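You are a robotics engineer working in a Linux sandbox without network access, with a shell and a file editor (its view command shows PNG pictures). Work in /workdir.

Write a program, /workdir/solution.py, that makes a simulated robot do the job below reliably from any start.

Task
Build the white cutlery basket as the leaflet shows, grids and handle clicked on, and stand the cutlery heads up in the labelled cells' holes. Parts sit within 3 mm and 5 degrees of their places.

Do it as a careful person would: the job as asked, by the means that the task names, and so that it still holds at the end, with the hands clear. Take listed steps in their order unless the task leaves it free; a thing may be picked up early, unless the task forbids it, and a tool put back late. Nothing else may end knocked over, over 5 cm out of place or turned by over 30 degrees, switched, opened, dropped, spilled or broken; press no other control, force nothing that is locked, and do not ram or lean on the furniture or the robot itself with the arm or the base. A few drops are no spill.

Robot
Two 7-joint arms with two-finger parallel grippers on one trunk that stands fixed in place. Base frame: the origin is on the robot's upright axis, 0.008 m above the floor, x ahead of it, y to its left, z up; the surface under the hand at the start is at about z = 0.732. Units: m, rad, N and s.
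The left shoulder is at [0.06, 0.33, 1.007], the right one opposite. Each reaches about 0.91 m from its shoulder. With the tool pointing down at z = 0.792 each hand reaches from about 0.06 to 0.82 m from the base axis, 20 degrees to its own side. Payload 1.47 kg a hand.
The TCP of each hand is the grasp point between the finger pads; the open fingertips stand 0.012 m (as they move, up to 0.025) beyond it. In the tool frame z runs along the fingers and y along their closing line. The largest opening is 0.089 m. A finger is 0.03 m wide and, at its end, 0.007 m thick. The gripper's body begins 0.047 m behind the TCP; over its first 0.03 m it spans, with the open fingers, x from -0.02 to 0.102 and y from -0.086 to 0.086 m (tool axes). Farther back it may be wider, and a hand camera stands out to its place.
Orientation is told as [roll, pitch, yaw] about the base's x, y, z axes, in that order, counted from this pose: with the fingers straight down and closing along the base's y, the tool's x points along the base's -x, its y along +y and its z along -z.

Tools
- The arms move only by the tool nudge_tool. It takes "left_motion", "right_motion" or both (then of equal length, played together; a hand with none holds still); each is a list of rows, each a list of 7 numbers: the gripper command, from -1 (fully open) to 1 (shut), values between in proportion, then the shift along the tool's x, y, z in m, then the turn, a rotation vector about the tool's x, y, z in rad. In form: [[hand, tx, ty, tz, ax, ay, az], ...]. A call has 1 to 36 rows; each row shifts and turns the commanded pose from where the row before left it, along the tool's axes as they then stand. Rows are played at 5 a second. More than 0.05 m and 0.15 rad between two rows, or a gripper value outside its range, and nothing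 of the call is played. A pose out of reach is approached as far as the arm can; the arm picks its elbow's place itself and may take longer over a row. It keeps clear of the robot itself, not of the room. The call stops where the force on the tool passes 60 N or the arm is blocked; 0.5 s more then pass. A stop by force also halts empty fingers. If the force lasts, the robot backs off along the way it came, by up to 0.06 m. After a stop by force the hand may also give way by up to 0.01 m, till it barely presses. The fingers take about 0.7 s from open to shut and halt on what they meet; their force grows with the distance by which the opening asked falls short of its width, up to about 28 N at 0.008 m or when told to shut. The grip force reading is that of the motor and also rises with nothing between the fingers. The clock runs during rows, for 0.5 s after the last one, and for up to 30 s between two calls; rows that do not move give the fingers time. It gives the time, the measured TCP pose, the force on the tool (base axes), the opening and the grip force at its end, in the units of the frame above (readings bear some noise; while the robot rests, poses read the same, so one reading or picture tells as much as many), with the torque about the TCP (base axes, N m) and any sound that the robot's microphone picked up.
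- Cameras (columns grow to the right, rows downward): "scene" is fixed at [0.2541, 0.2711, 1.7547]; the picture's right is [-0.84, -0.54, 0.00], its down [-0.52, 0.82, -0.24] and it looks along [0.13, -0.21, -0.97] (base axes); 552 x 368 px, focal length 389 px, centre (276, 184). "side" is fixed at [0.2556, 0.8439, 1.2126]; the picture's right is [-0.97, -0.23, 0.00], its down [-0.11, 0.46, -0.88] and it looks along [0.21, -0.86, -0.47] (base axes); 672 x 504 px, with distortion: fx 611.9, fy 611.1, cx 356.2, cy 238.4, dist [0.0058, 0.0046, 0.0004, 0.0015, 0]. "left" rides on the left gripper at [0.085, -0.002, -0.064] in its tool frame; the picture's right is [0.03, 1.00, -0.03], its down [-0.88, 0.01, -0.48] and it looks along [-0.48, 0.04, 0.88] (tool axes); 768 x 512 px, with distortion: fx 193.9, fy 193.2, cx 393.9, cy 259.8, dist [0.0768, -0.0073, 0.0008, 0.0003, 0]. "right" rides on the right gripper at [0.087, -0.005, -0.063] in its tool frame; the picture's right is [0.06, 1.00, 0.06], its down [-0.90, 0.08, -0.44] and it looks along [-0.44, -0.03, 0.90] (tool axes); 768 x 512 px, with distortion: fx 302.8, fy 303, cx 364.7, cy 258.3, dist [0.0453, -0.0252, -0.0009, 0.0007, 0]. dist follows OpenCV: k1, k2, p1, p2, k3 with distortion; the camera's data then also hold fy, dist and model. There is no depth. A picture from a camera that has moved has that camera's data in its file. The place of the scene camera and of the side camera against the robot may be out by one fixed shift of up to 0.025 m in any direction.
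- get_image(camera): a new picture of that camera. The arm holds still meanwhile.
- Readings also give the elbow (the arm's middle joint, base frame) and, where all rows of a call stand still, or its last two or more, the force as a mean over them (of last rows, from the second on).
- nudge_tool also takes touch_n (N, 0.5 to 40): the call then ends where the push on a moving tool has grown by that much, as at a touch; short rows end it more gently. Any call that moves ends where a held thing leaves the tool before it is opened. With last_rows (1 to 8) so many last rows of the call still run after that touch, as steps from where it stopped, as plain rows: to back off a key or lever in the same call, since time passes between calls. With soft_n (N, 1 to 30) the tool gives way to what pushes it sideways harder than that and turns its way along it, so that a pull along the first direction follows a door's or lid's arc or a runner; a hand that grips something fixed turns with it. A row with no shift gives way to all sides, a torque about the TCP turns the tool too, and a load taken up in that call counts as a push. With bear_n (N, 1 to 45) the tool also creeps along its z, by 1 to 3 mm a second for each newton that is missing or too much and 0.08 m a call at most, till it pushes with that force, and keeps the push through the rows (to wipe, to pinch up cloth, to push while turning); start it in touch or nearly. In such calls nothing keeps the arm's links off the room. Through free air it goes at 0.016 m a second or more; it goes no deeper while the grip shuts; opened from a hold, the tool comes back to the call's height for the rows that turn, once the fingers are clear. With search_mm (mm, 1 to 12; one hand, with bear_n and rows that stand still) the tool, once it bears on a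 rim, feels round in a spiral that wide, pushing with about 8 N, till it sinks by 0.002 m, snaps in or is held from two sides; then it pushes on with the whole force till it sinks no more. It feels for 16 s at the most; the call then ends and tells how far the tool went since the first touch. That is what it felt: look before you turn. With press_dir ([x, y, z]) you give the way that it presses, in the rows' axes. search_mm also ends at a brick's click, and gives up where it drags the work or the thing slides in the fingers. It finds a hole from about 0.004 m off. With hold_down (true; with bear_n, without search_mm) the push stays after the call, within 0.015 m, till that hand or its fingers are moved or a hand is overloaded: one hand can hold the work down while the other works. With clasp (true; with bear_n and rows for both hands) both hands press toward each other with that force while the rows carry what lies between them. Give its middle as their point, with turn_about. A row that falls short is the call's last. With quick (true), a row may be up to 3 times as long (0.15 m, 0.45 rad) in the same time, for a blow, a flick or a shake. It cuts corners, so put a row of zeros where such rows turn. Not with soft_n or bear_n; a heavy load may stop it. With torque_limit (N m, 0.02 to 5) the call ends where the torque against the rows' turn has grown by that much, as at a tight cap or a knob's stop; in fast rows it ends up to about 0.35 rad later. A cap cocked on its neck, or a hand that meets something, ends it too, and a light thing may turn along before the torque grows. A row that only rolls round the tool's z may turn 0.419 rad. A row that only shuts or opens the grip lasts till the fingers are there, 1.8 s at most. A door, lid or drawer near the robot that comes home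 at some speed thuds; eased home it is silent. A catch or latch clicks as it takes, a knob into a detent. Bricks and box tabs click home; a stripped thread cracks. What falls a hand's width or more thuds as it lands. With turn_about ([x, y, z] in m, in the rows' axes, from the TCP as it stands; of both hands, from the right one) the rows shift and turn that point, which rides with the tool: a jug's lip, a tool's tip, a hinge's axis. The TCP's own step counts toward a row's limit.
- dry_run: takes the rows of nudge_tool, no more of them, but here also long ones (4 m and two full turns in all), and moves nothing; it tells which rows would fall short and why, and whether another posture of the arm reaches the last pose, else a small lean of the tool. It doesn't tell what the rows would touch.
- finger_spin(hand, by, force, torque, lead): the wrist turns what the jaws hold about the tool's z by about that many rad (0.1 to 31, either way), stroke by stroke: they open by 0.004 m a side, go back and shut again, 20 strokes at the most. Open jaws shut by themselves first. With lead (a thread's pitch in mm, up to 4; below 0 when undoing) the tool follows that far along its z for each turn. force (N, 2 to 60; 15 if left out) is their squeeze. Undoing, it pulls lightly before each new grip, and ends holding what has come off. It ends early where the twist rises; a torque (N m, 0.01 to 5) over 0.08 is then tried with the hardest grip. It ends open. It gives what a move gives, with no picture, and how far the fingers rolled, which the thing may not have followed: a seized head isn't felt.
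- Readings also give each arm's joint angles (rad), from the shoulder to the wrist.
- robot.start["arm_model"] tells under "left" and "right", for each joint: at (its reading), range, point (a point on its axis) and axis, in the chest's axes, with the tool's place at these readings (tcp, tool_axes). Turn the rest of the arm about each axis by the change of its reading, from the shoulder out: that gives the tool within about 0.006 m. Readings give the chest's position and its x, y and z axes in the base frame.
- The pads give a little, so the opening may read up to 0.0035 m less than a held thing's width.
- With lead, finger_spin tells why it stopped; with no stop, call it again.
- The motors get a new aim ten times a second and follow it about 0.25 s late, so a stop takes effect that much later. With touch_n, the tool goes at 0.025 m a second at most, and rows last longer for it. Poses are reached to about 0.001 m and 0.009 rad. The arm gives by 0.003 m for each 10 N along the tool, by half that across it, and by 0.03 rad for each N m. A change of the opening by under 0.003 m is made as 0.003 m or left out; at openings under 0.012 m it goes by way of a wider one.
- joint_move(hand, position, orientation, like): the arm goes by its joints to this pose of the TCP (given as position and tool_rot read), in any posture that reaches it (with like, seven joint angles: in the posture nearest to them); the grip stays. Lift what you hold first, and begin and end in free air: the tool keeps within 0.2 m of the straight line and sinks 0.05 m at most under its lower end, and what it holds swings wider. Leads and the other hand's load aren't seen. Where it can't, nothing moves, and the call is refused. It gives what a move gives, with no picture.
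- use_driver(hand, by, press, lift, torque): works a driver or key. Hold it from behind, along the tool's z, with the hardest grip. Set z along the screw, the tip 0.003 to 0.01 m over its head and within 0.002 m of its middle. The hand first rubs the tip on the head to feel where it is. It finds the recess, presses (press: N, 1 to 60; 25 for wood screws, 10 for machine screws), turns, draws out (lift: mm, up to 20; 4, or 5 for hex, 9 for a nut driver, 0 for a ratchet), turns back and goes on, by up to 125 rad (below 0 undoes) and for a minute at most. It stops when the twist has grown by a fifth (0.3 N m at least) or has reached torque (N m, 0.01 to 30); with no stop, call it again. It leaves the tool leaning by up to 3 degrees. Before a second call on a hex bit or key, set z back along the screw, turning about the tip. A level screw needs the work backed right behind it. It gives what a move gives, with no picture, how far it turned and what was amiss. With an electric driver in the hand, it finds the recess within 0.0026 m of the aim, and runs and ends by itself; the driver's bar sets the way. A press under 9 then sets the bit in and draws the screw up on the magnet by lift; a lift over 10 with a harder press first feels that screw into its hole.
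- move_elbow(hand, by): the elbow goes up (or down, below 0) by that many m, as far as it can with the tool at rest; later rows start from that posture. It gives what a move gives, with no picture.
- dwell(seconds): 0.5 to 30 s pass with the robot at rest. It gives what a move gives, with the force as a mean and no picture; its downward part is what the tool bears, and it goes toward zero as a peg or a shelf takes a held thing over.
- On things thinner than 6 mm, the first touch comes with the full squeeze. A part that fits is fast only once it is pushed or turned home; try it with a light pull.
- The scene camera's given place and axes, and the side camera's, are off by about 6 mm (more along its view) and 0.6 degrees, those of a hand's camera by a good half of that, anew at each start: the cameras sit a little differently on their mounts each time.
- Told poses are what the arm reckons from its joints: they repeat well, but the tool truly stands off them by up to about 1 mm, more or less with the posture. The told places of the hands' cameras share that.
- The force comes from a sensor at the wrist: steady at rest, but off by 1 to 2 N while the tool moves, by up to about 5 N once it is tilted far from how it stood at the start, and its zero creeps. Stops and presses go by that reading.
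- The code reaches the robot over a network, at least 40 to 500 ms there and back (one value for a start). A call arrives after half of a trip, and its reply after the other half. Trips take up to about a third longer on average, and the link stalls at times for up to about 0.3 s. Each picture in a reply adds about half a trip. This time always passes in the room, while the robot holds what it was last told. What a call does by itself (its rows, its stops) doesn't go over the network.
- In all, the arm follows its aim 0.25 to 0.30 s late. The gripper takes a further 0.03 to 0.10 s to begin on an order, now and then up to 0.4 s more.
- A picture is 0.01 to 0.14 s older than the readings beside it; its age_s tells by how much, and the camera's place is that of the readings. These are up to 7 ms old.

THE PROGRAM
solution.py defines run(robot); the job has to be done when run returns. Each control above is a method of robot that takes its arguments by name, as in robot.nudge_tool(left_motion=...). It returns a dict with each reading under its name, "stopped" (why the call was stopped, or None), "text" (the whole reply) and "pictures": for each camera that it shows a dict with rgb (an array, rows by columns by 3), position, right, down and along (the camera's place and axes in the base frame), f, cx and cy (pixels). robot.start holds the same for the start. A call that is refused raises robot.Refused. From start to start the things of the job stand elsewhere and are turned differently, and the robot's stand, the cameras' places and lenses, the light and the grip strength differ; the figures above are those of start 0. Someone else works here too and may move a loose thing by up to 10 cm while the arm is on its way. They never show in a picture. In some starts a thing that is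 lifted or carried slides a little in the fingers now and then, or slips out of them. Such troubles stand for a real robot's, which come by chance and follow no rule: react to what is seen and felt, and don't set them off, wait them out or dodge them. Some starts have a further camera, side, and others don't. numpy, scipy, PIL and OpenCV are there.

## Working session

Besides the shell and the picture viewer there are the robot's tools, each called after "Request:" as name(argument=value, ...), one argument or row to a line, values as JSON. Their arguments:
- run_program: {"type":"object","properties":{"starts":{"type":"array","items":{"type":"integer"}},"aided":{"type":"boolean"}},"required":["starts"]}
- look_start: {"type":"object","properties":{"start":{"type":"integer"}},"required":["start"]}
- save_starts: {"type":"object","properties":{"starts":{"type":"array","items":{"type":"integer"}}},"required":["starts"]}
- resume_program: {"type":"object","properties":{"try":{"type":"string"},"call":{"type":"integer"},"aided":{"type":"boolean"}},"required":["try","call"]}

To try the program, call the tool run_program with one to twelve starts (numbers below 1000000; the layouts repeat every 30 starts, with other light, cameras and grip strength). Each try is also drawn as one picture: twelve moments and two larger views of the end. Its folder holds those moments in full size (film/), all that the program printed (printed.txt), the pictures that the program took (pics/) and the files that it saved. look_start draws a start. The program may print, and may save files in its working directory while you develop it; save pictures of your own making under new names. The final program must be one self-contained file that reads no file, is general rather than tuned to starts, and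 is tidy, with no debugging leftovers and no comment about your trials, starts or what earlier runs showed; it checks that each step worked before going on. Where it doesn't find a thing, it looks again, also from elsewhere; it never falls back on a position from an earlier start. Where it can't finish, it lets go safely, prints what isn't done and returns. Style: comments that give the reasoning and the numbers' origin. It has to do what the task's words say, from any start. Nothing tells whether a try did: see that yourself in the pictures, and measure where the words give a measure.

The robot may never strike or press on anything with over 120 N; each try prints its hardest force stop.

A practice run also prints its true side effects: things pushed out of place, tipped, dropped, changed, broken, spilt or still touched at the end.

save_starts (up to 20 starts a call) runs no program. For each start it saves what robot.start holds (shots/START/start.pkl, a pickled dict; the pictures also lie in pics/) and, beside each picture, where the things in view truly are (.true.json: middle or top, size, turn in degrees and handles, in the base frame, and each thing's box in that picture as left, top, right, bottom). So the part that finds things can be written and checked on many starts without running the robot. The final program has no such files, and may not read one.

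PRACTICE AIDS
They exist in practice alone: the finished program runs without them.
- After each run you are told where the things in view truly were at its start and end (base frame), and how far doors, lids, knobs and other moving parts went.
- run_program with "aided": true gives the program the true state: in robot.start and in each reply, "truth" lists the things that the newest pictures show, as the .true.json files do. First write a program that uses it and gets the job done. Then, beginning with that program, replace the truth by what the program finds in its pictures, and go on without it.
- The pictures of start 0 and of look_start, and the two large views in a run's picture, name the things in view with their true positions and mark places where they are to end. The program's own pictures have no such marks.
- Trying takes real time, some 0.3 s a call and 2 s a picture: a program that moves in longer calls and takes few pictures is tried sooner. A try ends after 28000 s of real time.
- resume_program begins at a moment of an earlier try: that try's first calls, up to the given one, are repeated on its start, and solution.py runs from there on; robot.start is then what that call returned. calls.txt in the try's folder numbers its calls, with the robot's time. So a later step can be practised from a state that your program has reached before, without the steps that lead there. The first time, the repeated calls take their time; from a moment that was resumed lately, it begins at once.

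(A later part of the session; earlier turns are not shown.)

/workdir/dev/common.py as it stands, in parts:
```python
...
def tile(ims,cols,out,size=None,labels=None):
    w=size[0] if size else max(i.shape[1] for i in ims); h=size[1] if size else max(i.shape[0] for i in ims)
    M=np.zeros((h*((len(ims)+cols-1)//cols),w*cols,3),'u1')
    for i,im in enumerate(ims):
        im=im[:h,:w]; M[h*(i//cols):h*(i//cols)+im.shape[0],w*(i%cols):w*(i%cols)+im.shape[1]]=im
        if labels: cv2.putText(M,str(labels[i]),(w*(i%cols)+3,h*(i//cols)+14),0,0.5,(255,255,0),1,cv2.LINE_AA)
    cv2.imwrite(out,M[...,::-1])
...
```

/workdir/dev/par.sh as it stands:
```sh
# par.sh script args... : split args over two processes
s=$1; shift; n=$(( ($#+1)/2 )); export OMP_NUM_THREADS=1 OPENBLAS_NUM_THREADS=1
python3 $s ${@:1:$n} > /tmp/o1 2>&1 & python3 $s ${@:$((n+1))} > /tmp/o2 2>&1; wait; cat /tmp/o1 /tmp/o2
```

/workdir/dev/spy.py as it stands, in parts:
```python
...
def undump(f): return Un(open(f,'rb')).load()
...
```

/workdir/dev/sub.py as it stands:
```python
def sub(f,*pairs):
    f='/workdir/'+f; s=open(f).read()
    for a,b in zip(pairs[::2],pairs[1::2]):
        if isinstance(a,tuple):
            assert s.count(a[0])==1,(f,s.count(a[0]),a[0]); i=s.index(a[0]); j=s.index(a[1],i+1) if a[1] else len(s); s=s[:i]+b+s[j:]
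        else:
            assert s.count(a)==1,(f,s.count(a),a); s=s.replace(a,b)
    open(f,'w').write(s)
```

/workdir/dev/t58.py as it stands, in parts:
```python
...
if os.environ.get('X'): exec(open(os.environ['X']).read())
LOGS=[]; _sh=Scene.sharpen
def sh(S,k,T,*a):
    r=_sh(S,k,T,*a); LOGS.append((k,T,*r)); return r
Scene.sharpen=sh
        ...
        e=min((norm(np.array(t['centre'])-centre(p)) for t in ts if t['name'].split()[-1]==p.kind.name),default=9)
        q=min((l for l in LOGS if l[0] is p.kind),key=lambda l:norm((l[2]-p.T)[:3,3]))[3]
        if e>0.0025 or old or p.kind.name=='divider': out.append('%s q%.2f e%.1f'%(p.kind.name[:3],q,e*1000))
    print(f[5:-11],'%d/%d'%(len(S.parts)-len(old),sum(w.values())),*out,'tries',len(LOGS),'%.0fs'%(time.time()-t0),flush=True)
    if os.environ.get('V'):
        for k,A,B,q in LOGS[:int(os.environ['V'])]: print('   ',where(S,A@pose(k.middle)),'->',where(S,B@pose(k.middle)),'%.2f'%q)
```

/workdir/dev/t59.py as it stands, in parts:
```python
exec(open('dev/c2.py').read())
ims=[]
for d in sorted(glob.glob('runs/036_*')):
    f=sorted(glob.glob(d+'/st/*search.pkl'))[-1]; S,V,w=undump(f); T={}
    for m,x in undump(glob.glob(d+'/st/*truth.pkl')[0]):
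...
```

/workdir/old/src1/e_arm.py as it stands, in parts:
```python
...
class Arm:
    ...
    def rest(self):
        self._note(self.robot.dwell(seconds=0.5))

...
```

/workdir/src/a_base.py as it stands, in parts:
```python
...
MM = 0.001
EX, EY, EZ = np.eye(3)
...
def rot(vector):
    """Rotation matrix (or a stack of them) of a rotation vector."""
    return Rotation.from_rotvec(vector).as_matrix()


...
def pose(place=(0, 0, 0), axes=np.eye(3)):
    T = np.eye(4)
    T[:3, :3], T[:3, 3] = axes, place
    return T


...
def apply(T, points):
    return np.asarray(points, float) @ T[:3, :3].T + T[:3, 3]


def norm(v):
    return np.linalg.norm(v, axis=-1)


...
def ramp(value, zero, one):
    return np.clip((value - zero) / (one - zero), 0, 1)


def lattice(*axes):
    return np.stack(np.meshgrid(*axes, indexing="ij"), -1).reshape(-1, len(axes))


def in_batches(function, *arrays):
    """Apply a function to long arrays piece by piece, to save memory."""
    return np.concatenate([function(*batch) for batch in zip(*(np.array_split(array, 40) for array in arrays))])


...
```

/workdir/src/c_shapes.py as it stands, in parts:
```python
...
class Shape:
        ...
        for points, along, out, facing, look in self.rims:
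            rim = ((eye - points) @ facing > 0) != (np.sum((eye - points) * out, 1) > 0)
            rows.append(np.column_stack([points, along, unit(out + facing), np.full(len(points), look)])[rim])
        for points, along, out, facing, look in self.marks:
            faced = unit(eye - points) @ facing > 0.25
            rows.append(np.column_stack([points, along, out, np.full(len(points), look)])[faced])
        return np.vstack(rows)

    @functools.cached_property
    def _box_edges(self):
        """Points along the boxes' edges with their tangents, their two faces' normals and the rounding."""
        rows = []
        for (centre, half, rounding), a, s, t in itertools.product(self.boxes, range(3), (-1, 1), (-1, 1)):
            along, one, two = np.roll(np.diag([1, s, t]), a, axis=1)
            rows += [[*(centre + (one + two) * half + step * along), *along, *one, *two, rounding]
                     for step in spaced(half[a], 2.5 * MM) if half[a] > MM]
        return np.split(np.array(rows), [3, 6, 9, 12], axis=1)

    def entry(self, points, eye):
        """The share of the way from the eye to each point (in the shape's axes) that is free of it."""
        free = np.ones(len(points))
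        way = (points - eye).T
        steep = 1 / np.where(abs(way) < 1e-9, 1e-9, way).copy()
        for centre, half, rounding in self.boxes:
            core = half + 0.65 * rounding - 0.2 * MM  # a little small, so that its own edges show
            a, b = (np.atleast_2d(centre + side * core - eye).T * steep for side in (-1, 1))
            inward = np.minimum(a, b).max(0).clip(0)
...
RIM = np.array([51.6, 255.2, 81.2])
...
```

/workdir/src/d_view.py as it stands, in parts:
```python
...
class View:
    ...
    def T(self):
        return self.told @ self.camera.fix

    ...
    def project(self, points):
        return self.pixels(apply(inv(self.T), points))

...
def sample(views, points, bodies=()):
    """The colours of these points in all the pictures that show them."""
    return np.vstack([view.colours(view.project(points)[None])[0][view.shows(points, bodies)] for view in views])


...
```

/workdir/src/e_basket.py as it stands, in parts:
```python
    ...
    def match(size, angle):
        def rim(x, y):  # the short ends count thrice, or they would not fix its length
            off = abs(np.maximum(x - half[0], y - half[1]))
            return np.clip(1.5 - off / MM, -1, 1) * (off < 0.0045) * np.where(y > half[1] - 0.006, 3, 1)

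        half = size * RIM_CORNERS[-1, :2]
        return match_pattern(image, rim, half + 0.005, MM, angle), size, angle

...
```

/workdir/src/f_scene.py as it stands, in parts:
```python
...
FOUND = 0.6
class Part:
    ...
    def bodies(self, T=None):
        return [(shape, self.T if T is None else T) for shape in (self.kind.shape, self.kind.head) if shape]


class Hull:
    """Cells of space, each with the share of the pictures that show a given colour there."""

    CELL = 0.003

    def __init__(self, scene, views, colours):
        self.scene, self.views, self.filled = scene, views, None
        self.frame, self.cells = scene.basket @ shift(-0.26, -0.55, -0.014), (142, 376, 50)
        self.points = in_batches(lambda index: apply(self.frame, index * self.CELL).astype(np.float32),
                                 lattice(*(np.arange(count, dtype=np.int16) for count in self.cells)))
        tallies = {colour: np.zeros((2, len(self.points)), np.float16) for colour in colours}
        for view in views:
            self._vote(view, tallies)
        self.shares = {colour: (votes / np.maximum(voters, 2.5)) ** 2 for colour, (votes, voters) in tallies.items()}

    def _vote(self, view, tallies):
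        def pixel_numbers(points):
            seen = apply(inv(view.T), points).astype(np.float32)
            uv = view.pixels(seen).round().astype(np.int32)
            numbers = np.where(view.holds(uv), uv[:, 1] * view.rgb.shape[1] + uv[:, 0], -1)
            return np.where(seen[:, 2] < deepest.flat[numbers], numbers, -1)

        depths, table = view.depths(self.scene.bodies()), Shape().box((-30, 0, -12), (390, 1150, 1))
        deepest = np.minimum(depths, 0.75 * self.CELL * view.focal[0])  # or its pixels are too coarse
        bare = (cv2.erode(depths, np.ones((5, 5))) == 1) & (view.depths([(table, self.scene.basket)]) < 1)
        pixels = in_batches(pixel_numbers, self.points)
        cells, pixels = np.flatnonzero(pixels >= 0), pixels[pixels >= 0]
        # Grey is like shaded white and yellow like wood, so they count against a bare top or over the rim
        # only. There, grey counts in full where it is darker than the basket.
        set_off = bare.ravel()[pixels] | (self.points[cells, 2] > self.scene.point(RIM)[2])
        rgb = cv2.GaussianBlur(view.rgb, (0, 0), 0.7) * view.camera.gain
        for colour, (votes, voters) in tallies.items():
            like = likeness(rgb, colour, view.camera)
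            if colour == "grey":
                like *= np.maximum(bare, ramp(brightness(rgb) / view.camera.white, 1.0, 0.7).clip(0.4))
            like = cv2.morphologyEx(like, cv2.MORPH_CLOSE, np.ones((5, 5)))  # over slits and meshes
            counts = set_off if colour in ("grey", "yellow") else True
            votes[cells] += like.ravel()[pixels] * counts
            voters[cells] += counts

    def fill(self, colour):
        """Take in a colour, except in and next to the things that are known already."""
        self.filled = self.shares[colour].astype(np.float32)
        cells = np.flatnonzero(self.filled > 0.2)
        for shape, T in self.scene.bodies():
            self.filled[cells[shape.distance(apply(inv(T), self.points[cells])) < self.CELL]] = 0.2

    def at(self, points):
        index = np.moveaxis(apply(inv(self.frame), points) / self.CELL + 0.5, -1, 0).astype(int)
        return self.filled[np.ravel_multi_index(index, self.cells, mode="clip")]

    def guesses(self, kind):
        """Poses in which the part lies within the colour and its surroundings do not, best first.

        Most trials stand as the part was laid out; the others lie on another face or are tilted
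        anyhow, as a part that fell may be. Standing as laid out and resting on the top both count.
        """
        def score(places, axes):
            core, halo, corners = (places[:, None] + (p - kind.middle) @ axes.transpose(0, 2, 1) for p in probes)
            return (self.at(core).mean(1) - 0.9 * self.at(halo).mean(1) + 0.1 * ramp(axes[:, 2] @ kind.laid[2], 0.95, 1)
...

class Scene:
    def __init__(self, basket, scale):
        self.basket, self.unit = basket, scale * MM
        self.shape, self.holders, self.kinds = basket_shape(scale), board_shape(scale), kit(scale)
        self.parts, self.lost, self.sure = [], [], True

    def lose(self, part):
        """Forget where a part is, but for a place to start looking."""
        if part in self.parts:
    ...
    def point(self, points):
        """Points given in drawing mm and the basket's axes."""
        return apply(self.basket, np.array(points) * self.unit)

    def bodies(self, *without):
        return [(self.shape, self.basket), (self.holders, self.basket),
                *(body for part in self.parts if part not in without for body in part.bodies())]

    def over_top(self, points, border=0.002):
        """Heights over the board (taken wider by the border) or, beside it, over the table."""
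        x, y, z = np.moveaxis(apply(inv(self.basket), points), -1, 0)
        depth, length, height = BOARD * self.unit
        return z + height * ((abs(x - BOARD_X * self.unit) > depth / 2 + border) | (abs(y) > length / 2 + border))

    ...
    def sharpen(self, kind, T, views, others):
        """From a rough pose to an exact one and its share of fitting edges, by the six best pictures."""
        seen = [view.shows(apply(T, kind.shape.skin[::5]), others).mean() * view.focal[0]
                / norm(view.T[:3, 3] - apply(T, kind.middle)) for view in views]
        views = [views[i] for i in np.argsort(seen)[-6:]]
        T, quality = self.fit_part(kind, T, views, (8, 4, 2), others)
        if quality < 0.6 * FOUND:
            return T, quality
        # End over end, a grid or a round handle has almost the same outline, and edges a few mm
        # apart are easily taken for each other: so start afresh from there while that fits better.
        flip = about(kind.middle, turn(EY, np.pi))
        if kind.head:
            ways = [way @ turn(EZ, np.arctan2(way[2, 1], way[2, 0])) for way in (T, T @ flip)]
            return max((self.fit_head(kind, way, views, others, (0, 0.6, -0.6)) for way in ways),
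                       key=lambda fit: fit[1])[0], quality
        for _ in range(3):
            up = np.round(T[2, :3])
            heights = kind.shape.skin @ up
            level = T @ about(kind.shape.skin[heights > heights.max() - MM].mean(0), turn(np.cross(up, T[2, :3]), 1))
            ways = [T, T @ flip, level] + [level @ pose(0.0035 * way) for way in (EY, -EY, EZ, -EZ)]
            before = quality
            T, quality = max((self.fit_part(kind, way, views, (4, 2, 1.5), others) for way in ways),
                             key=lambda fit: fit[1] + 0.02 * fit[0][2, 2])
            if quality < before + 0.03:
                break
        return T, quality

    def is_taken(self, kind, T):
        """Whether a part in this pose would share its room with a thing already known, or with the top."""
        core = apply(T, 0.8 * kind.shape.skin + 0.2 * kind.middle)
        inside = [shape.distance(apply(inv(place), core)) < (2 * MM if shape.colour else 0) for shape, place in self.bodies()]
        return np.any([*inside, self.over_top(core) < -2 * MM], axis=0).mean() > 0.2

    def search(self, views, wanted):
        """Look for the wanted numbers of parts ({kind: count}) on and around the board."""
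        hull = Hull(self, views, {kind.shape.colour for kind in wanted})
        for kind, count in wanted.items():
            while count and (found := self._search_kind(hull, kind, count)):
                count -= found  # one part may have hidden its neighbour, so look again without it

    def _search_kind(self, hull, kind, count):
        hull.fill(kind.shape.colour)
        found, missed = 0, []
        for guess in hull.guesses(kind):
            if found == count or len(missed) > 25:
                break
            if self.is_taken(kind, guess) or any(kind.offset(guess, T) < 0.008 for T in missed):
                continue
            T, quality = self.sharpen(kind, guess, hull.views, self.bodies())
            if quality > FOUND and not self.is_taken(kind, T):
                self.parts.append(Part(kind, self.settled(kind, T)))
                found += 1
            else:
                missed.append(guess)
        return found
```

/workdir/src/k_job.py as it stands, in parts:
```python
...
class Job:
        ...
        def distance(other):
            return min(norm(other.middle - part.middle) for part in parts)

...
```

```bash
cd /workdir && PYTHONPATH=dev python3 - <<'E'
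from sub import sub
sub('src/f_scene.py',
"""        tallies = {colour""","""        x, y, z = (apply(inv(scene.basket), self.points) / scene.unit).T
        self.over_rim = (abs(x) < RIM[0] / 2 + 50) & (abs(y) < RIM[1] / 2 + 20) & (z > RIM[2])
        tallies = {colour""",
"""bare.ravel()[pixels] | (self.points[cells, 2] > self.scene.point(RIM)[2])""","""bare.ravel()[pixels] | self.over_rim[cells]""")
E
V=12 bash dev/par.sh dev/t58.py $(cat /tmp/drops) 035_start9:125
```

```text
036_start0/st/162 0/2 tries 26 10s
    [ 14.7 -37.3 118.7] tilt1 yaw-3 -> [ 15.5 -36.9 116. ] tilt1 yaw-2 0.40
    [  9.1 -37.  115. ] tilt7 yaw-3 -> [ 15.9 -36.9 116.1] tilt1 yaw-1 0.41
    [ 30.7 -37.2 111.3] tilt3 yaw177 -> [ 29.3 -36.4 116.6] tilt3 yaw180 0.35
    [  8.7  43.6 101.4] tilt94 yaw-178 -> [  8.6  42.7 100.3] tilt100 yaw-179 0.33
    [ -4.4 -37.3 118.7] tilt4 yaw177 -> [ -3.  -37.6 115.5] tilt1 yaw177 0.44
    [ 15.6 -37.8  94.1] tilt2 yaw-2 -> [ 14.9 -37.  100.4] tilt0 yaw-2 0.45
    [ 26.5  40.5 119.4] tilt1 yaw-145 -> [ 25.5  38.6 119.1] tilt1 yaw-144 0.24
    [ 14.6  33.7 118.2] tilt2 yaw23 -> [ 15.4  33.7 117.8] tilt2 yaw22 0.28
    [  3.4  33.  117.7] tilt9 yaw0 -> [  2.4  31.9 118.1] tilt9 yaw4 0.31
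    [52.6 76.2 38.9] tilt8 yaw-171 -> [45.2 73.9 38.1] tilt9 yaw-167 0.18
    [ 0.5 57.8 85.1] tilt89 yaw90 -> [-0.1 59.1 80.1] tilt85 yaw44 0.32
    [50.8 77.7 39.6] tilt7 yaw-155 -> [47.4 80.2 39.6] tilt15 yaw-165 0.18
036_start10/st/160 1/2 div q0.93 e1.1 tries 53 19s
    [-85.2  42.6  25.1] tilt91 yaw-6 -> [-88.9  42.9  23. ] tilt90 yaw-4 0.93
    [ 14.5 -41.  126.5] tilt3 yaw-1 -> [ 14.3 -40.9 129.4] tilt0 yaw-1 0.35
    [ 28.7 -40.2 122.2] tilt0 yaw174 -> [ 25.2 -40.2 119.6] tilt1 yaw177 0.38
    [ 30.6 -39.6 134.7] tilt2 yaw179 -> [ 30.3 -40.2 134.2] tilt2 yaw178 0.35
    [ 14.  -40.1  84.9] tilt4 yaw-7 -> [ 14.3 -40.9  81.8] tilt1 yaw-2 0.40
    [  0.1 -42.5  84.2] tilt1 yaw-5 -> [ -1.1 -40.4  75.4] tilt2 yaw-3 0.39
    [-90.9  39.6  12.4] tilt94 yaw-179 -> [-90.   38.8  15.6] tilt96 yaw-177 0.14
    [ -8.2 -42.4  83.6] tilt1 yaw-2 -> [ -4.1 -40.8  88.4] tilt1 yaw-2 0.40
    [-142.   369.     7.5] tilt100 yaw175 -> [-135.9  369.8    8.9] tilt81 yaw176 0.46
    [ -5.7 -42.1  90.1] tilt6 yaw-4 -> [ -1.2 -41.   99.3] tilt0 yaw-2 0.45
    [ 14.  -63.3 105.9] tilt90 yaw84 -> [ 13.4 -61.2 110.9] tilt90 yaw85 0.40
    [-129.4  370.9    5.6] tilt81 yaw-6 -> [-127.9  372.9    5.5] tilt77 yaw-6 0.20
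036_start11/st/152 2/2 div q0.91 e0.6 div q0.61 e77.6 tries 51 15s
    [-186.7  263.    21.8] tilt66 yaw95 -> [-187.7  264.7   22.5] tilt67 yaw95 0.20
    [115.5 -20.5  20.4] tilt131 yaw-71 -> [118.5 -21.5  14.7] tilt132 yaw-68 0.31
    [127.1 -12.2  -2.7] tilt89 yaw125 -> [123.4  -8.9  -3.4] tilt86 yaw128 0.29
    [117.1 -17.3   9.9] tilt85 yaw146 -> [116.  -15.8   7.7] tilt84 yaw146 0.25
    [103.7  -2.1  21.3] tilt116 yaw139 -> [101.6  -4.4  25.6] tilt115 yaw144 0.35
    [113.9 -10.    5.7] tilt87 yaw86 -> [115.6 -10.1   1.7] tilt90 yaw114 0.91
    [97.  -6.9 40. ] tilt1 yaw-43 -> [95.2 -6.8 40. ] tilt4 yaw-41 0.23
    [ 98.1 -14.3  39.8] tilt9 yaw-26 -> [ 99.3 -14.5  31.7] tilt7 yaw-23 0.24
    [-177.6  252.6   37.5] tilt30 yaw-87 -> [-178.3  255.6   34.6] tilt33 yaw-85 0.24
    [ 94.1 -14.8  40.9] tilt4 yaw-27 -> [ 97.3 -14.1  34.3] tilt4 yaw-24 0.25
    [110.7 -19.7  39. ] tilt2 yaw142 -> [112.1 -18.9  37.9] tilt6 yaw144 0.20
    [115.7 -25.6   8.5] tilt87 yaw-38 -> [121.3 -27.4   6.1] tilt86 yaw75 0.18
036_start13/st/159 2/2 div q0.93 e1.0 div q0.73 e42.8 tries 3 7s
    [ 12.5  49.4 103. ] tilt91 yaw-178 -> [10.5 51.5 99. ] tilt69 yaw179 0.93
    [-3.2 61.7 82.1] tilt91 yaw-118 -> [ 0.2 62.9 78.1] tilt89 yaw135 0.57
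    [-4.5 76.2 89.4] tilt84 yaw-82 -> [ 0.2 88.1 78.6] tilt89 yaw-17 0.73
036_start2/st/160 2/2 div q0.86 e0.7 div q0.84 e0.7 tries 2 3s
    [-149.4    0.2    4.1] tilt88 yaw162 -> [-149.1    0.3    2.1] tilt90 yaw-52 0.86
    [-86.2  47.9  25.1] tilt94 yaw2 -> [-84.7  45.1  22.3] tilt90 yaw2 0.84
036_start3/st/158 2/2 div q0.80 e0.8 div q0.66 e195.2 tries 3 4s
    [-98.1 -27.8  25.4] tilt87 yaw5 -> [-93.7 -28.5  22.8] tilt90 yaw4 0.80
    [184.2 109.  -10.6] tilt90 yaw-175 -> [183.9 109.2 -10.1] tilt86 yaw51 0.06
    [184.   75.9  -9.2] tilt93 yaw173 -> [185.8  73.4 -10.9] tilt90 yaw96 0.66
036_start7/st/165 1/2 div q0.83 e1.9 tries 53 13s
    [130.3  88.3  -1.9] tilt91 yaw-112 -> [128.7  89.   -1.4] tilt86 yaw-91 0.83
    [159.1 -51.6 -10.7] tilt90 yaw146 -> [155.  -52.2 -11.8] tilt90 yaw107 0.73
    [110.3  69.2  38.9] tilt6 yaw73 -> [109.3  69.7  40.6] tilt10 yaw73 0.33
    [112.1  70.2  40.2] tilt7 yaw89 -> [113.4  72.7  37. ] tilt9 yaw88 0.32
    [151.8 -54.5  -7.7] tilt82 yaw72 -> [154.9 -52.2 -11.7] tilt90 yaw-79 0.70
    [167.2 -58.6 -10.3] tilt90 yaw-126 -> [164.  -60.6 -11.9] tilt88 yaw17 0.55
    [153.6 -53.8  -9.4] tilt90 yaw-68 -> [155.  -52.2 -11.8] tilt90 yaw107 0.73
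    [137.1 -50.   26.8] tilt3 yaw88 -> [138.4 -50.3  26.2] tilt4 yaw91 0.27
    [139.  -51.9  26.6] tilt11 yaw84 -> [139.9 -52.3  23.8] tilt10 yaw83 0.29
    [125.9  72.   36. ] tilt4 yaw138 -> [127.7  73.5  34.2] tilt4 yaw139 0.26
    [153.8 110.4 -10.8] tilt90 yaw11 -> [153.6 109.2 -10.4] tilt88 yaw-102 0.27
    [114.3  66.   34.7] tilt6 yaw-9 -> [114.7  66.7  33.3] tilt5 yaw-12 0.31
036_start8/st/152 2/2 div q0.92 e0.9 div q0.93 e0.8 tries 2 3s
    [ 128.1 -102.9   -2.9] tilt90 yaw92 -> [ 126.5 -102.    -3.1] tilt88 yaw86 0.92
    [-127.6   67.5    2.2] tilt90 yaw163 -> [-125.9   70.2    1.8] tilt90 yaw159 0.93
035_start9/st/125 1/1 div q0.87 e1.3 tries 11 4s
    [  3.7  13.1 161.2] tilt2 yaw-159 -> [  3.   14.8 157.8] tilt2 yaw-160 0.28
    [ -6.8  13.7 171.9] tilt3 yaw12 -> [ -7.5  15.6 171.3] tilt3 yaw16 0.21
    [  4.8  13.8 123.7] tilt1 yaw-161 -> [  1.3  13.5 126.1] tilt3 yaw-159 0.29
    [  2.1  12.2 127.2] tilt6 yaw-164 -> [  0.1  12.8 125.1] tilt6 yaw-162 0.32
    [ 20.4 -27.9 125.3] tilt4 yaw-169 -> [ 21.1 -28.8 123.9] tilt3 yaw-169 0.29
    [  1.9  14.6 125.6] tilt9 yaw-162 -> [  0.1  13.5 124.2] tilt6 yaw-160 0.31
    [-189.7  321.5   15.5] tilt103 yaw-78 -> [-188.   322.2   18.3] tilt103 yaw-80 0.07
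    [ -6.4  13.3 127.2] tilt4 yaw11 -> [ -7.7  11.5 127.6] tilt7 yaw13 0.26
    [-183.6  229.6   24.8] tilt33 yaw102 -> [-180.1  228.2   31.9] tilt33 yaw101 0.10
    [  9.   13.1 121.8] tilt4 yaw-77 -> [  8.7  11.1 119.2] tilt1 yaw-75 0.37
    [  9.6 -27.7 104.5] tilt98 yaw-170 -> [ 11.2 -28.2 104.3] tilt71 yaw-168 0.87
```

```bash
cd /workdir && cat dev/t59.py; cat > dev/t60.py <<'E'
exec(open('dev/c2.py').read())
rows=[]
for f,y in (('runs/036_start0/st/162_search.pkl',-37),('runs/036_start10/st/160_search.pkl',-41)):
    d=f.split('/st/')[0]; S,V,w=undump(f)
    S0,V0,_=undump(sorted(glob.glob(d+'/st/*search.pkl'))[0]); band = S0.point(lattice((-22.5, 22.5), range(-115, 116, 5), (74, 77)))
    for v in V: v.camera.white=np.median(sample([u for u in V0[:8] if u.hand==v.hand],band,S0.bodies()),axis=0).mean()
    H=Hull(S,V,{'grey'}); H.fill('grey')
    P=S.point(lattice(np.arange(-100,100),[y],np.arange(180,-20,-1))); im=H.at(P).reshape(200,200).T
    ims=[np.repeat((im*255).astype('u1')[...,None],3,2)]
    for v in V:
        c=v.project(S.point([[0,y,100]]))[0].astype(int); r=int(0.075*v.focal[0]/norm(v.T[:3,3]-S.point([0,y,100])))
        ims.append(cv2.resize((v.rgb*v.camera.gain).clip(0,255).astype('u1')[max(c[1]-r,0):c[1]+r,max(c[0]-r,0):c[0]+r],(200,200),interpolation=cv2.INTER_CUBIC))
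    rows.append(np.hstack(ims+[ims[0]*0]*(5-len(ims))))
cv2.imwrite('v/a.png',np.vstack(rows)[...,::-1])
E
python3 dev/t60.py
```

```text
exec(open('dev/c2.py').read())
ims=[]
for d in sorted(glob.glob('runs/036_*')):
    f=sorted(glob.glob(d+'/st/*search.pkl'))[-1]; S,V,w=undump(f); T={}
    for m,x in undump(glob.glob(d+'/st/*truth.pkl')[0]):
        if m>=V[0].n:
            for t in x:
                if 'divider' in t['name']: T[tuple((apply(inv(S.basket),t['centre'])*1000).round().astype(int).tolist())]=(t.get('tilt'),round(t['yaw']+90-np.degrees(rotvec(S.basket)[2])))
    print(d[9:],[l.split()[3] for l in open(d+'/trace.txt') if 'DROP' in l],T,[os.path.basename(g)[:3] for g in sorted(glob.glob(d+'/st/*search.pkl'))[1:]])
    v=V[-4]; u=v.project(S.point([0,0,60])[None])[0].astype(int); ims.append(v.rgb[max(0,u[1]-110):u[1]+110,max(0,u[0]-165):u[0]+165].astype('u1'))
tile(ims,4,'v/a.png',(330,220))
```

View /workdir/v/a.png

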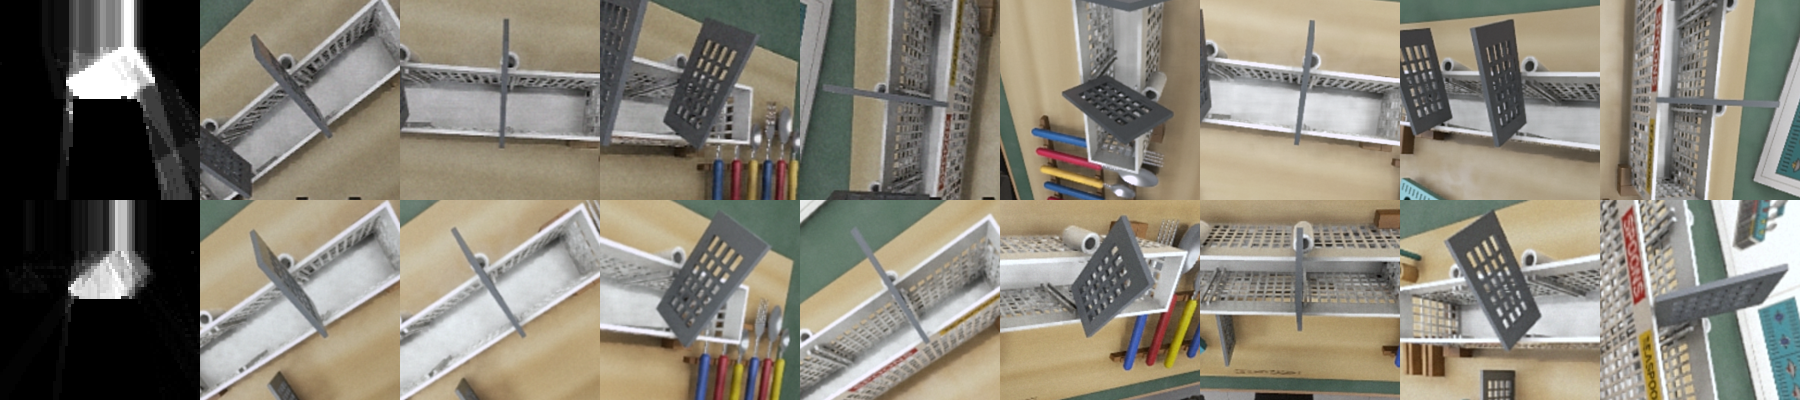

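```bash
cd /workdir && PYTHONPATH=dev python3 - <<'E'
from sub import sub
sub('src/f_scene.py',
"""(z > RIM[2])
""","""(z > RIM[2] - 20 * (abs(x) < 20))
""",
"""        cells = np.flatnonzero(self.filled > 0.2)
""","""        self.filled.reshape(self.cells)[..., -1] = 0  # this layer stands for all that is over it
        cells = np.flatnonzero(self.filled > 0.2)
""",
"self.over_top(core) < -2 * MM","self.over_top(core) < -5 * MM")
E
V=6 bash dev/par.sh dev/t58.py $(cat /tmp/drops) 035_start9:125
```

```text
036_start0/st/162 0/2 tries 26 12s
    [  7.2 -36.8  96.1] tilt0 yaw176 -> [  7.1 -37.1  98.2] tilt10 yaw178 0.49
    [ 22.3 -37.3  94.8] tilt3 yaw180 -> [ 21.6 -37.1  90.9] tilt1 yaw178 0.38
    [ -4.5 -36.7  94.5] tilt1 yaw180 -> [ -3.6 -37.4 102.6] tilt1 yaw177 0.47
    [11.6 40.5 94.7] tilt7 yaw-178 -> [11.9 41.8 95.5] tilt6 yaw-179 0.30
    [ 7.1 37.6 94.5] tilt4 yaw-4 -> [ 8.2 38.9 97.2] tilt5 yaw-6 0.28
    [ 11.7 -56.8  93.4] tilt7 yaw83 -> [  8.5 -57.3 100.3] tilt0 yaw83 0.35
036_start10/st/160 1/2 div q0.92 e1.0 tries 53 18s
    [-93.7  41.9  31.5] tilt104 yaw-6 -> [-88.9  42.9  23. ] tilt90 yaw-4 0.92
    [ 20.  -39.6  91.8] tilt3 yaw176 -> [ 19.2 -40.7  92.5] tilt7 yaw177 0.48
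    [  7.4 -41.9  98.1] tilt6 yaw-5 -> [ 11.8 -40.1 100. ] tilt1 yaw-3 0.46
    [ -0.8 -42.5  93.5] tilt3 yaw-1 -> [ -1.1 -40.9 100. ] tilt0 yaw-2 0.49
    [  3.3 -41.1  81.9] tilt9 yaw-2 -> [  0.  -40.9  82.1] tilt4 yaw-6 0.35
    [ 16.1 -39.5  98.2] tilt5 yaw-95 -> [ 15.5 -37.5 101.8] tilt6 yaw-98 0.32
036_start11/st/152 1/2 div q0.90 e0.6 tries 53 16s
    [122.4 -11.6   3. ] tilt96 yaw119 -> [115.3 -10.1   2.1] tilt90 yaw-44 0.90
    [-182.4  278.1   28.8] tilt136 yaw94 -> [-179.3  280.1   29.3] tilt135 yaw95 0.21
    [ 99.2 -10.9  40.7] tilt4 yaw-46 -> [100.8 -11.5  38.2] tilt9 yaw-41 0.21
    [ -0.4 -47.9  66.1] tilt89 yaw-94 -> [  0.3 -48.4  65.6] tilt88 yaw-91 0.35
    [ -0.6 -21.3  67.1] tilt91 yaw99 -> [ -0.2 -18.7  64.5] tilt91 yaw124 0.37
    [155.2 -18.5 -10.5] tilt82 yaw120 -> [155.9 -16.5 -12.8] tilt80 yaw127 0.12
036_start13/st/159 2/2 div q0.93 e1.0 div q0.73 e42.8 tries 24 12s
    [  8.5  50.6 104.5] tilt86 yaw-4 -> [10.5 51.5 99. ] tilt69 yaw-1 0.93
    [ 22.2 -38.   96.5] tilt3 yaw-161 -> [ 17.3 -37.5  89. ] tilt1 yaw-171 0.37
    [ 14.3 -34.2  78.9] tilt93 yaw88 -> [ 14.1 -35.5  80.7] tilt90 yaw88 0.36
    [ 4.1 49.2 97.9] tilt2 yaw17 -> [ 2.8 48.9 95.7] tilt6 yaw13 0.28
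    [  9.5 -28.1  96.4] tilt8 yaw-104 -> [ 11.5 -27.8  89.9] tilt11 yaw-103 0.34
    [16.  39.7 94.6] tilt4 yaw73 -> [16.1 39.1 95.1] tilt3 yaw71 0.30
036_start2/st/160 2/2 div q0.86 e0.7 div q0.85 e0.7 tries 2 4s
    [-149.7    0.9    3.7] tilt91 yaw-17 -> [-149.1    0.3    2.1] tilt90 yaw-51 0.86
    [-83.7  45.7  26.5] tilt84 yaw0 -> [-84.7  45.1  22.3] tilt90 yaw2 0.85
036_start3/st/158 2/2 div q0.69 e12.5 div q0.65 e198.8 tries 4 5s
    [-96.8 -27.6  39.7] tilt3 yaw-175 -> [-95.9 -26.4  39.8] tilt4 yaw-176 0.37
    [-93.3 -28.2  40.2] tilt4 yaw-176 -> [-92.1 -26.7  39.9] tilt5 yaw-176 0.33
    [-106.3  -28.1   25.3] tilt93 yaw4 -> [-107.   -28.4   22.8] tilt90 yaw4 0.69
    [189.9  95.8 -10. ] tilt88 yaw-55 -> [184.8  96.5 -10.9] tilt90 yaw-87 0.65
036_start7/st/165 2/2 div q0.84 e1.8 div q0.72 e4.6 tries 2 4s
    [127.8  88.    0.4] tilt91 yaw-113 -> [128.7  89.1  -1.3] tilt86 yaw-90 0.84
    [158.5 -53.8 -10.1] tilt91 yaw-36 -> [155.  -52.2 -11.8] tilt90 yaw109 0.72
036_start8/st/152 2/2 div q0.92 e0.9 div q0.93 e0.8 tries 2 3s
    [ 126.6 -103.3   -3.6] tilt90 yaw-91 -> [ 126.5 -102.    -3.2] tilt88 yaw-94 0.92
    [-128.7   69.8    2.4] tilt91 yaw-87 -> [-125.9   70.2    1.8] tilt90 yaw160 0.93
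035_start9/st/125 1/1 div q0.68 e60.8 tries 25 8s
    [ 13.1 -34.2  99.6] tilt5 yaw-76 -> [ 13.  -31.8  96.2] tilt3 yaw-75 0.32
    [ 15.4 -56.6  89.2] tilt89 yaw104 -> [ 13.7 -54.5  87.6] tilt91 yaw101 0.47
    [-185.6  256.6   22.7] tilt33 yaw-78 -> [-183.5  255.8   26.9] tilt33 yaw-79 0.25
    [-189.8  241.9   15.3] tilt75 yaw-79 -> [-190.9  245.3   15.1] tilt81 yaw-79 0.24
    [ 22.9 -26.8  91.9] tilt5 yaw-165 -> [ 23.9 -26.1  95.2] tilt7 yaw-166 0.47
    [ 12.  -21.4  99.6] tilt8 yaw-77 -> [ 12.9 -22.2  96.3] tilt4 yaw-77 0.31
```

```bash
cd /workdir && PYTHONPATH=dev python3 - <<'E'
from sub import sub
sub('src/f_scene.py',
("""    def guesses(self, kind):""","""class Scene:"""),
'''    def match(self, kind, places, axes):
        """How well the part, with its middle in these places, lies within the colour while its surroundings don't."""
        core, halo = (places[:, None] + (p - kind.middle) @ axes.transpose(0, 2, 1) for p in probes(kind.shape)[:2])
        return self.at(core).mean(1) - 0.9 * self.at(halo).mean(1)

    def guesses(self, kind):
        """Poses in which the part matches the colour, best first.

        Most trials stand as the part was laid out; the others lie on another face or are tilted
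        anyhow, as a part that fell may be. Standing as laid out and resting on the top both count.
        """
        def score(places, axes):
            corners = places[:, None] + (probes(kind.shape)[2] - kind.middle) @ axes.transpose(0, 2, 1)
            return (self.match(kind, places, axes) + 0.1 * ramp(axes[:, 2] @ kind.laid[2], 0.95, 1)
                    + 0.2 * ramp(abs(self.scene.over_top(corners).min(1)), 0.015, 0))

        random, seeds = np.random.default_rng(0), self.points[self.filled > 0.35].astype(float)
        if len(seeds) < 20:
            return []
        axes = np.concatenate([np.tile(kind.laid, (20000, 1, 1)), Rotation.from_quat(random.normal(size=(8000, 4))).as_matrix(),
                               np.tile(Rotation.create_group("O").as_matrix(), (500, 1, 1))])
        places, axes = random.choice(seeds, len(axes)), rot(random.uniform(0, 2 * np.pi, (len(axes), 1)) * EZ) @ axes
        # Only the best trial in each 15 mm square goes on, so that no single part crowds out the rest.
        scores = in_batches(score, places, axes)
        order = np.argsort(-scores)
        best = order[np.sort(np.unique(places[order, :2] // 0.015, axis=0, return_index=True)[1])[:120]]
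        places, axes, scores = places[best], axes[best], scores[best]
        for step, size in enumerate(np.geomspace(1, 0.15, 600)):
            # Every other step tries any turn about one of the part's own axes.
            turned = (axes @ rot(random.uniform(-np.pi, np.pi, (len(axes), 1)) * np.eye(3)[step % 3]) if step % 2
                      else rot(random.normal(0, size * np.array([0.06, 0.06, 0.15]), places.shape)) @ axes)
            tried = (places + random.normal(0, 0.004 * size, places.shape), turned)
            tried += (score(*tried),)
            better = tried[2] > scores
            places[better], axes[better], scores[better] = (values[better] for values in tried)
        return [pose(places[i], axes[i]) @ pose(-kind.middle) for i in np.argsort(-scores) if scores[i] > 0.25]


''',
"""class Hull:""",
'''@functools.cache
def probes(shape):
    """Points inside a shape, points about 8 mm outside it, and its corners."""
    random, boxes = np.random.default_rng(0), shape.boxes
    inside = np.vstack([c + (h + 0.4 * r - MM) * random.uniform(-1, 1, (60 // len(boxes), 3)) for c, h, r in boxes])
    outside = random.choice(shape.skin, 4000) + random.normal(0, 0.008, (4000, 3))
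    return (inside, outside[abs(shape.distance(outside) - 0.008) < 0.002][:80],
            np.vstack([c + (h + r) * lattice(*[(-1, 1)] * 3) for c, h, r in boxes]))


class Hull:''')
sub('dev/t58.py',"LOGS.append((k,T,*r))","LOGS.append((k,T,*r,HU[0].match(k,apply(r[0],k.middle)[None],r[0][None,:3,:3])[0]))",
"LOGS=[];","HU=[0]; _f=Hull.fill\ndef fl(h,c): HU[0]=h; _f(h,c)\nHull.fill=fl\nLOGS=[];",
"[:3,3]))[3]\n","[:3,3]))[3:]\n","q%.2f e%.1f'%(p.kind.name[:3],q,","q%.2f m%.2f e%.1f'%(p.kind.name[:3],*q,",
"for k,A,B,q in LOGS[:int(os.environ['V'])]:","for k,A,B,q,m in [l for l in LOGS if l[3]>0.5][:int(os.environ['V'])]:","'%.2f'%q)","'%.2f %.2f'%(q,m))")
E
V=6 bash dev/par.sh dev/t58.py $(cat /tmp/drops) 035_start9:125
```

```text
036_start0/st/162 2/2 div q0.92 m0.83 e1.1 div q0.86 m0.72 e1.0 tries 4 5s
    [ 13.1 -36.6  91.1] tilt130 yaw178 -> [ 10.5 -37.3  97.6] tilt58 yaw178 0.92 0.83
    [ 8.1 41.9 96.2] tilt67 yaw180 -> [10.3 42.  97.6] tilt62 yaw178 0.86 0.72
036_start10/st/160 2/2 div q0.92 m0.57 e1.0 div q0.93 m0.67 e0.8 tries 2 4s
    [-93.5  42.9  27.6] tilt96 yaw-6 -> [-88.9  42.9  23. ] tilt90 yaw-4 0.92 0.57
    [ 13.1 -41.  100.7] tilt128 yaw177 -> [ 10.9 -40.9 102. ] tilt51 yaw177 0.93 0.67
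036_start11/st/152 1/2 div q0.89 m0.01 e0.6 tries 53 21s
    [123.  -13.4   2.3] tilt94 yaw-22 -> [115.7 -10.1   1.6] tilt90 yaw122 0.91 0.36
    [103.9  -7.6  13.6] tilt78 yaw-9 -> [115.4  -9.8   1.9] tilt90 yaw149 0.89 0.01
    [131.2 -13.5  -7.1] tilt86 yaw-82 -> [115.2 -10.1   2.2] tilt90 yaw134 0.90 -0.01
    [102.6  -6.3  12.9] tilt89 yaw123 -> [115.5  -9.9   1.2] tilt89 yaw-166 0.95 -0.01
036_start13/st/159 2/2 div q0.93 m0.65 e1.0 div q0.73 m0.29 e42.8 tries 23 17s
    [10.6 51.6 95.5] tilt112 yaw179 -> [10.5 51.5 99. ] tilt69 yaw179 0.93 0.65
    [ 1.2 82.7 61.2] tilt90 yaw-106 -> [ 0.1 85.7 49.9] tilt91 yaw124 0.56 -0.05
    [ 2.9 85.2 67.1] tilt94 yaw168 -> [ 0.2 88.1 78.6] tilt89 yaw-15 0.73 0.29
036_start2/st/160 2/2 div q0.86 m0.68 e0.7 div q0.84 m0.52 e0.7 tries 2 5s
    [-149.    -0.2    3.9] tilt90 yaw-180 -> [-149.1    0.3    2.1] tilt90 yaw-52 0.86 0.68
    [-90.6  48.2  25.1] tilt85 yaw-177 -> [-84.7  45.1  22.3] tilt90 yaw-178 0.84 0.52
036_start3/st/158 2/2 div q0.80 m0.58 e0.8 div q0.67 m0.21 e195.0 tries 28 18s
    [-88.8 -27.7  34.5] tilt109 yaw-174 -> [-93.7 -28.5  22.8] tilt90 yaw-176 0.80 0.58
    [195.9 110.2 -11.2] tilt90 yaw-179 -> [200.2 110.4 -12.6] tilt84 yaw-83 0.51 0.28
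    [-1.3 72.6 65.9] tilt91 yaw-98 -> [ 0.2 76.9 60.9] tilt86 yaw-174 0.58 0.02
    [ 7.5 -5.6 78.9] tilt86 yaw95 -> [10. -4. 72.] tilt89 yaw94 0.51 0.20
    [179.7  74.9  -9.4] tilt92 yaw1 -> [185.8  73.5 -11.3] tilt90 yaw-85 0.67 0.21
036_start7/st/165 2/2 div q0.83 m0.67 e1.8 div q0.73 m0.57 e4.6 tries 3 5s
    [130.6  91.   -2.2] tilt93 yaw87 -> [128.8  89.1  -1.3] tilt94 yaw90 0.83 0.67
    [158.4 -49.3 -10.5] tilt90 yaw119 -> [155.1 -52.2 -11.8] tilt90 yaw107 0.73 0.57
036_start8/st/152 2/2 div q0.92 m0.71 e0.9 div q0.93 m0.63 e0.8 tries 2 4s
    [ 127.1 -101.2   -3.5] tilt90 yaw-88 -> [ 126.5 -102.    -3.2] tilt88 yaw-94 0.92 0.71
    [-126.1   69.2    3.3] tilt91 yaw-21 -> [-125.9   70.2    1.8] tilt90 yaw160 0.93 0.63
035_start9/st/125 0/1 tries 26 11s
    [ 15.5 -51.1  89.8] tilt102 yaw103 -> [ 16.5 -52.2  91.7] tilt89 yaw101 0.53 0.33
    [ 17.4 -27.8  97.1] tilt114 yaw-168 -> [ 14.3 -26.9  94.3] tilt70 yaw-167 0.55 0.52
    [ -1.1 -28.6  97.7] tilt4 yaw-170 -> [ -3.9 -26.5  88.9] tilt3 yaw-167 0.53 0.41
    [ -7.2 -27.9  86.2] tilt5 yaw8 -> [ -6.5 -26.4  86.6] tilt5 yaw13 0.57 0.38
```

```bash
cd /workdir && PYTHONPATH=dev python3 - <<'E'
from sub import sub
sub('src/f_scene.py',
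"""            before = quality
""","""            ways += [T @ pose(0.009 * way) for way in (EX, -EX, EZ, -EZ) if quality < 0.8]
            before = quality
""",
"""            if quality > FOUND and not self.is_taken(kind, T):
""","""            # The rim's or the leaflet's edges may make up a plain outline, but not with the colour inside.
            match = hull.match(kind, apply(T, [kind.middle]), T[None, :3, :3])[0]
            if quality > max(FOUND, 0.95 - match / 2) and not self.is_taken(kind, T):
""")
sub('dev/t58.py',"or old or p.kind.name=='divider':","or old or q[0]+q[1]/2<1.05:")
E
V=6 bash dev/par.sh dev/t58.py runs/036_start1[13]/st/15[29]_search.pkl runs/036_start3/st/158_search.pkl 035_start9:125; ls runs/03[235]*/st/0*_search.pkl | wc -l;  bash dev/par.sh dev/t58.py runs/03[235]*/st/0*_search.pkl
```

```text
036_start11/st/152 1/2 div q0.89 m0.01 e0.6 tries 53 25s
    [123.  -13.4   2.3] tilt94 yaw-22 -> [115.7 -10.1   1.6] tilt90 yaw122 0.91 0.36
    [103.9  -7.6  13.6] tilt78 yaw-9 -> [115.4  -9.8   1.9] tilt90 yaw149 0.89 0.01
    [131.2 -13.5  -7.1] tilt86 yaw-82 -> [115.2 -10.1   2.2] tilt90 yaw134 0.90 -0.01
    [102.6  -6.3  12.9] tilt89 yaw123 -> [115.5  -9.9   1.2] tilt89 yaw-166 0.95 -0.01
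036_start13/st/159 1/2 div q0.93 m0.65 e1.0 tries 53 58s
    [10.6 51.6 95.5] tilt112 yaw179 -> [10.5 51.5 99. ] tilt69 yaw179 0.93 0.65
    [ 13.1 -71.   79. ] tilt99 yaw86 -> [ 22.  -77.3  67. ] tilt96 yaw90 0.58 0.22
    [ 1.2 82.7 61.2] tilt90 yaw-106 -> [ 0.1 85.7 49.9] tilt91 yaw124 0.56 -0.05
    [ 2.9 85.2 67.1] tilt94 yaw168 -> [ 0.2 88.1 78.6] tilt89 yaw-15 0.73 0.29
    [ 16.4 -93.1  46.7] tilt9 yaw84 -> [  23.9 -103.5   42.4] tilt1 yaw87 0.77 -0.05
    [ 9.7 59.1 95.8] tilt114 yaw-180 -> [  9.3  51.3 101.9] tilt69 yaw-180 0.75 -0.09
036_start3/st/158 1/2 div q0.80 m0.58 e0.8 tries 53 41s
    [-88.8 -27.7  34.5] tilt109 yaw-174 -> [-93.7 -28.5  22.8] tilt90 yaw-176 0.80 0.58
    [195.9 110.2 -11.2] tilt90 yaw-179 -> [200.2 110.4 -12.6] tilt84 yaw-83 0.51 0.28
    [-3.7 37.  60.2] tilt3 yaw3 -> [-2.3 40.3 48.8] tilt3 yaw4 0.53 0.21
    [-1.3 72.6 65.9] tilt91 yaw-98 -> [ 0.2 76.9 60.9] tilt86 yaw-174 0.58 0.02
    [ 8.4  3.4 80. ] tilt85 yaw93 -> [12.7 -0.5 74.5] tilt84 yaw91 0.51 0.32
    [ 7.5 -5.6 78.9] tilt86 yaw95 -> [10. -4. 72.] tilt89 yaw94 0.51 0.20
035_start9/st/125 1/1 div q0.93 m0.55 e1.3 tries 5 5s
    [ 15.5 -51.1  89.8] tilt102 yaw103 -> [ 16.7 -41.9  91.3] tilt88 yaw101 0.56 0.39
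    [ 17.4 -27.8  97.1] tilt114 yaw-168 -> [ 11.3 -28.1 104.1] tilt71 yaw-168 0.93 0.55
23
032_start10/st/066 12/12 tea q0.80 m0.62 e6.0 tries 12 16s
032_start14/st/060 12/12 gri q0.93 m0.74 e9000.0 gri q0.95 m0.73 e9000.0 gri q0.95 m0.56 e9000.0 han q0.94 m0.52 e9000.0 for q0.91 m0.69 e9000.0 for q0.88 m0.75 e9000.0 spo q0.88 m0.73 e9000.0 spo q0.87 m0.75 e9000.0 tea q0.87 m0.58 e9000.0 tea q0.88 m0.59 e9000.0 div q0.82 m0.37 e9000.0 div q0.93 m0.39 e9000.0 tries 12 17s
032_start15/st/074 12/12 tries 12 16s
032_start17/st/059 12/12 div q0.82 m0.32 e0.9 tries 12 16s
032_start19/st/059 12/12 gri q0.80 m0.37 e0.2 tries 14 19s
032_start20/st/063 12/12 gri q0.95 m0.76 e9000.0 gri q0.94 m0.71 e9000.0 gri q0.83 m0.52 e9000.0 han q0.89 m0.64 e9000.0 for q0.88 m0.82 e9000.0 for q0.87 m0.80 e9000.0 spo q0.89 m0.78 e9000.0 spo q0.89 m0.76 e9000.0 tea q0.82 m0.65 e9000.0 tea q0.85 m0.59 e9000.0 div q0.80 m0.39 e9000.0 div q0.83 m0.38 e9000.0 tries 12 18s
032_start4/st/063 12/12 div q0.85 m0.31 e1.1 div q0.86 m0.35 e0.5 tries 12 18s
032_start5/st/060 12/12 tries 12 16s
032_start6/st/076 12/12 gri q0.93 m0.75 e9000.0 gri q0.85 m0.71 e9000.0 gri q0.82 m0.64 e9000.0 han q0.89 m0.63 e9000.0 for q0.92 m0.81 e9000.0 for q0.88 m0.83 e9000.0 spo q0.88 m0.80 e9000.0 spo q0.88 m0.78 e9000.0 tea q0.85 m0.63 e9000.0 tea q0.87 m0.62 e9000.0 div q0.88 m0.33 e9000.0 div q0.92 m0.40 e9000.0 tries 12 16s
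032_start8/st/066 11/12 div q0.79 m0.32 e1.6 tries 64 37s
033_start14/st/060 12/12 div q0.83 m0.36 e1.2 tries 12 16s
033_start20/st/063 12/12 tries 12 15s
033_start22/st/061 12/12 tries 12 19s
033_start23/st/059 12/12 gri q0.78 m0.44 e0.4 tries 15 18s
033_start26/st/060 10/12 tries 36 24s
033_start6/st/067 12/12 div q0.87 m0.35 e0.4 tries 12 17s
035_start1/st/060 12/12 div q0.83 m0.39 e0.9 tries 12 17s
035_start15/st/065 12/12 tries 12 16s
035_start28/st/060 12/12 tries 13 19s
035_start29/st/063 12/12 div q0.80 m0.32 e1.1 tries 19 21s
035_start44/st/061 12/12 spo q0.85 m0.32 e1.2 spo q0.89 m0.29 e1.0 div q0.88 m0.29 e0.9 tries 12 18s
035_start44/st/090 1/1 div q0.98 m0.54 e1.0 tries 3 4s
035_start9/st/063 12/12 tries 12 19s
```

```bash
cd /workdir && PYTHONPATH=dev python3 - <<'E'
from sub import sub
sub('src/f_scene.py',
("""    def match(self""","""        random, seeds ="""),
'''    def score(self, kind, places, axes):
        """How well the part, with its middle in these places, lies within the colour while its surroundings don't.

        Standing as it was laid out and resting on the top count too.
        """
        core, halo, corners = (places[:, None] + (p - kind.middle) @ axes.transpose(0, 2, 1) for p in probes(kind.shape))
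        return (self.at(core).mean(1) - 0.9 * self.at(halo).mean(1) + 0.1 * ramp(axes[:, 2] @ kind.laid[2], 0.95, 1)
                + 0.2 * ramp(abs(self.scene.over_top(corners).min(1)), 0.015, 0))

    def guesses(self, kind):
        """Poses in which the part scores well, best first.

        Most trials stand as the part was laid out; the others lie on another face or are tilted
        anyhow, as a part that fell may be.
        """
        score = functools.partial(self.score, kind)
''',
"""            match = hull.match(kind, apply(T, [kind.middle]), T[None, :3, :3])[0]
            if quality > max(FOUND, 0.95 - match / 2) and""","""            score = hull.score(kind, apply(T, [kind.middle]), T[None, :3, :3])[0]
            if quality > max(FOUND, 0.9 - score / 2) and""")
sub('dev/t58.py',"HU[0].match","HU[0].score","if e>0.0025 or","if 0.0025<e<8 or","<1.05","<1.08")
E
bash dev/par.sh dev/t58.py $(cat /tmp/drops) 035_start9:125 runs/032_start8/st/066_search.pkl runs/033_start26/st/060_search.pkl; ls runs/0[23]*/st/*_search.pkl | grep -v "runs/03[2356]" | wc -l
```

```text
036_start0/st/162 2/2 div q0.92 m0.83 e1.1 div q0.86 m0.72 e1.0 tries 4 4s
036_start10/st/160 2/2 div q0.92 m0.77 e1.0 div q0.93 m0.67 e0.8 tries 2 4s
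036_start11/st/152 1/2 div q0.89 m0.20 e0.6 tries 53 23s
036_start13/st/159 1/2 div q0.93 m0.65 e1.0 tries 53 52s
036_start2/st/160 2/2 div q0.86 m0.88 e0.7 div q0.84 m0.72 e0.7 tries 2 4s
036_start3/st/158 1/2 div q0.80 m0.77 e0.8 tries 53 37s
036_start7/st/165 2/2 div q0.83 m0.87 e1.8 div q0.73 m0.58 e4.6 tries 3 5s
036_start8/st/152 2/2 div q0.92 m0.90 e0.9 div q0.93 m0.82 e0.8 tries 2 4s
035_start9/st/125 1/1 div q0.93 m0.55 e1.3 tries 5 5s
032_start8/st/066 12/12 div q0.75 m0.55 e0.3 tries 13 15s
033_start26/st/060 10/12 tries 36 21s
52
```

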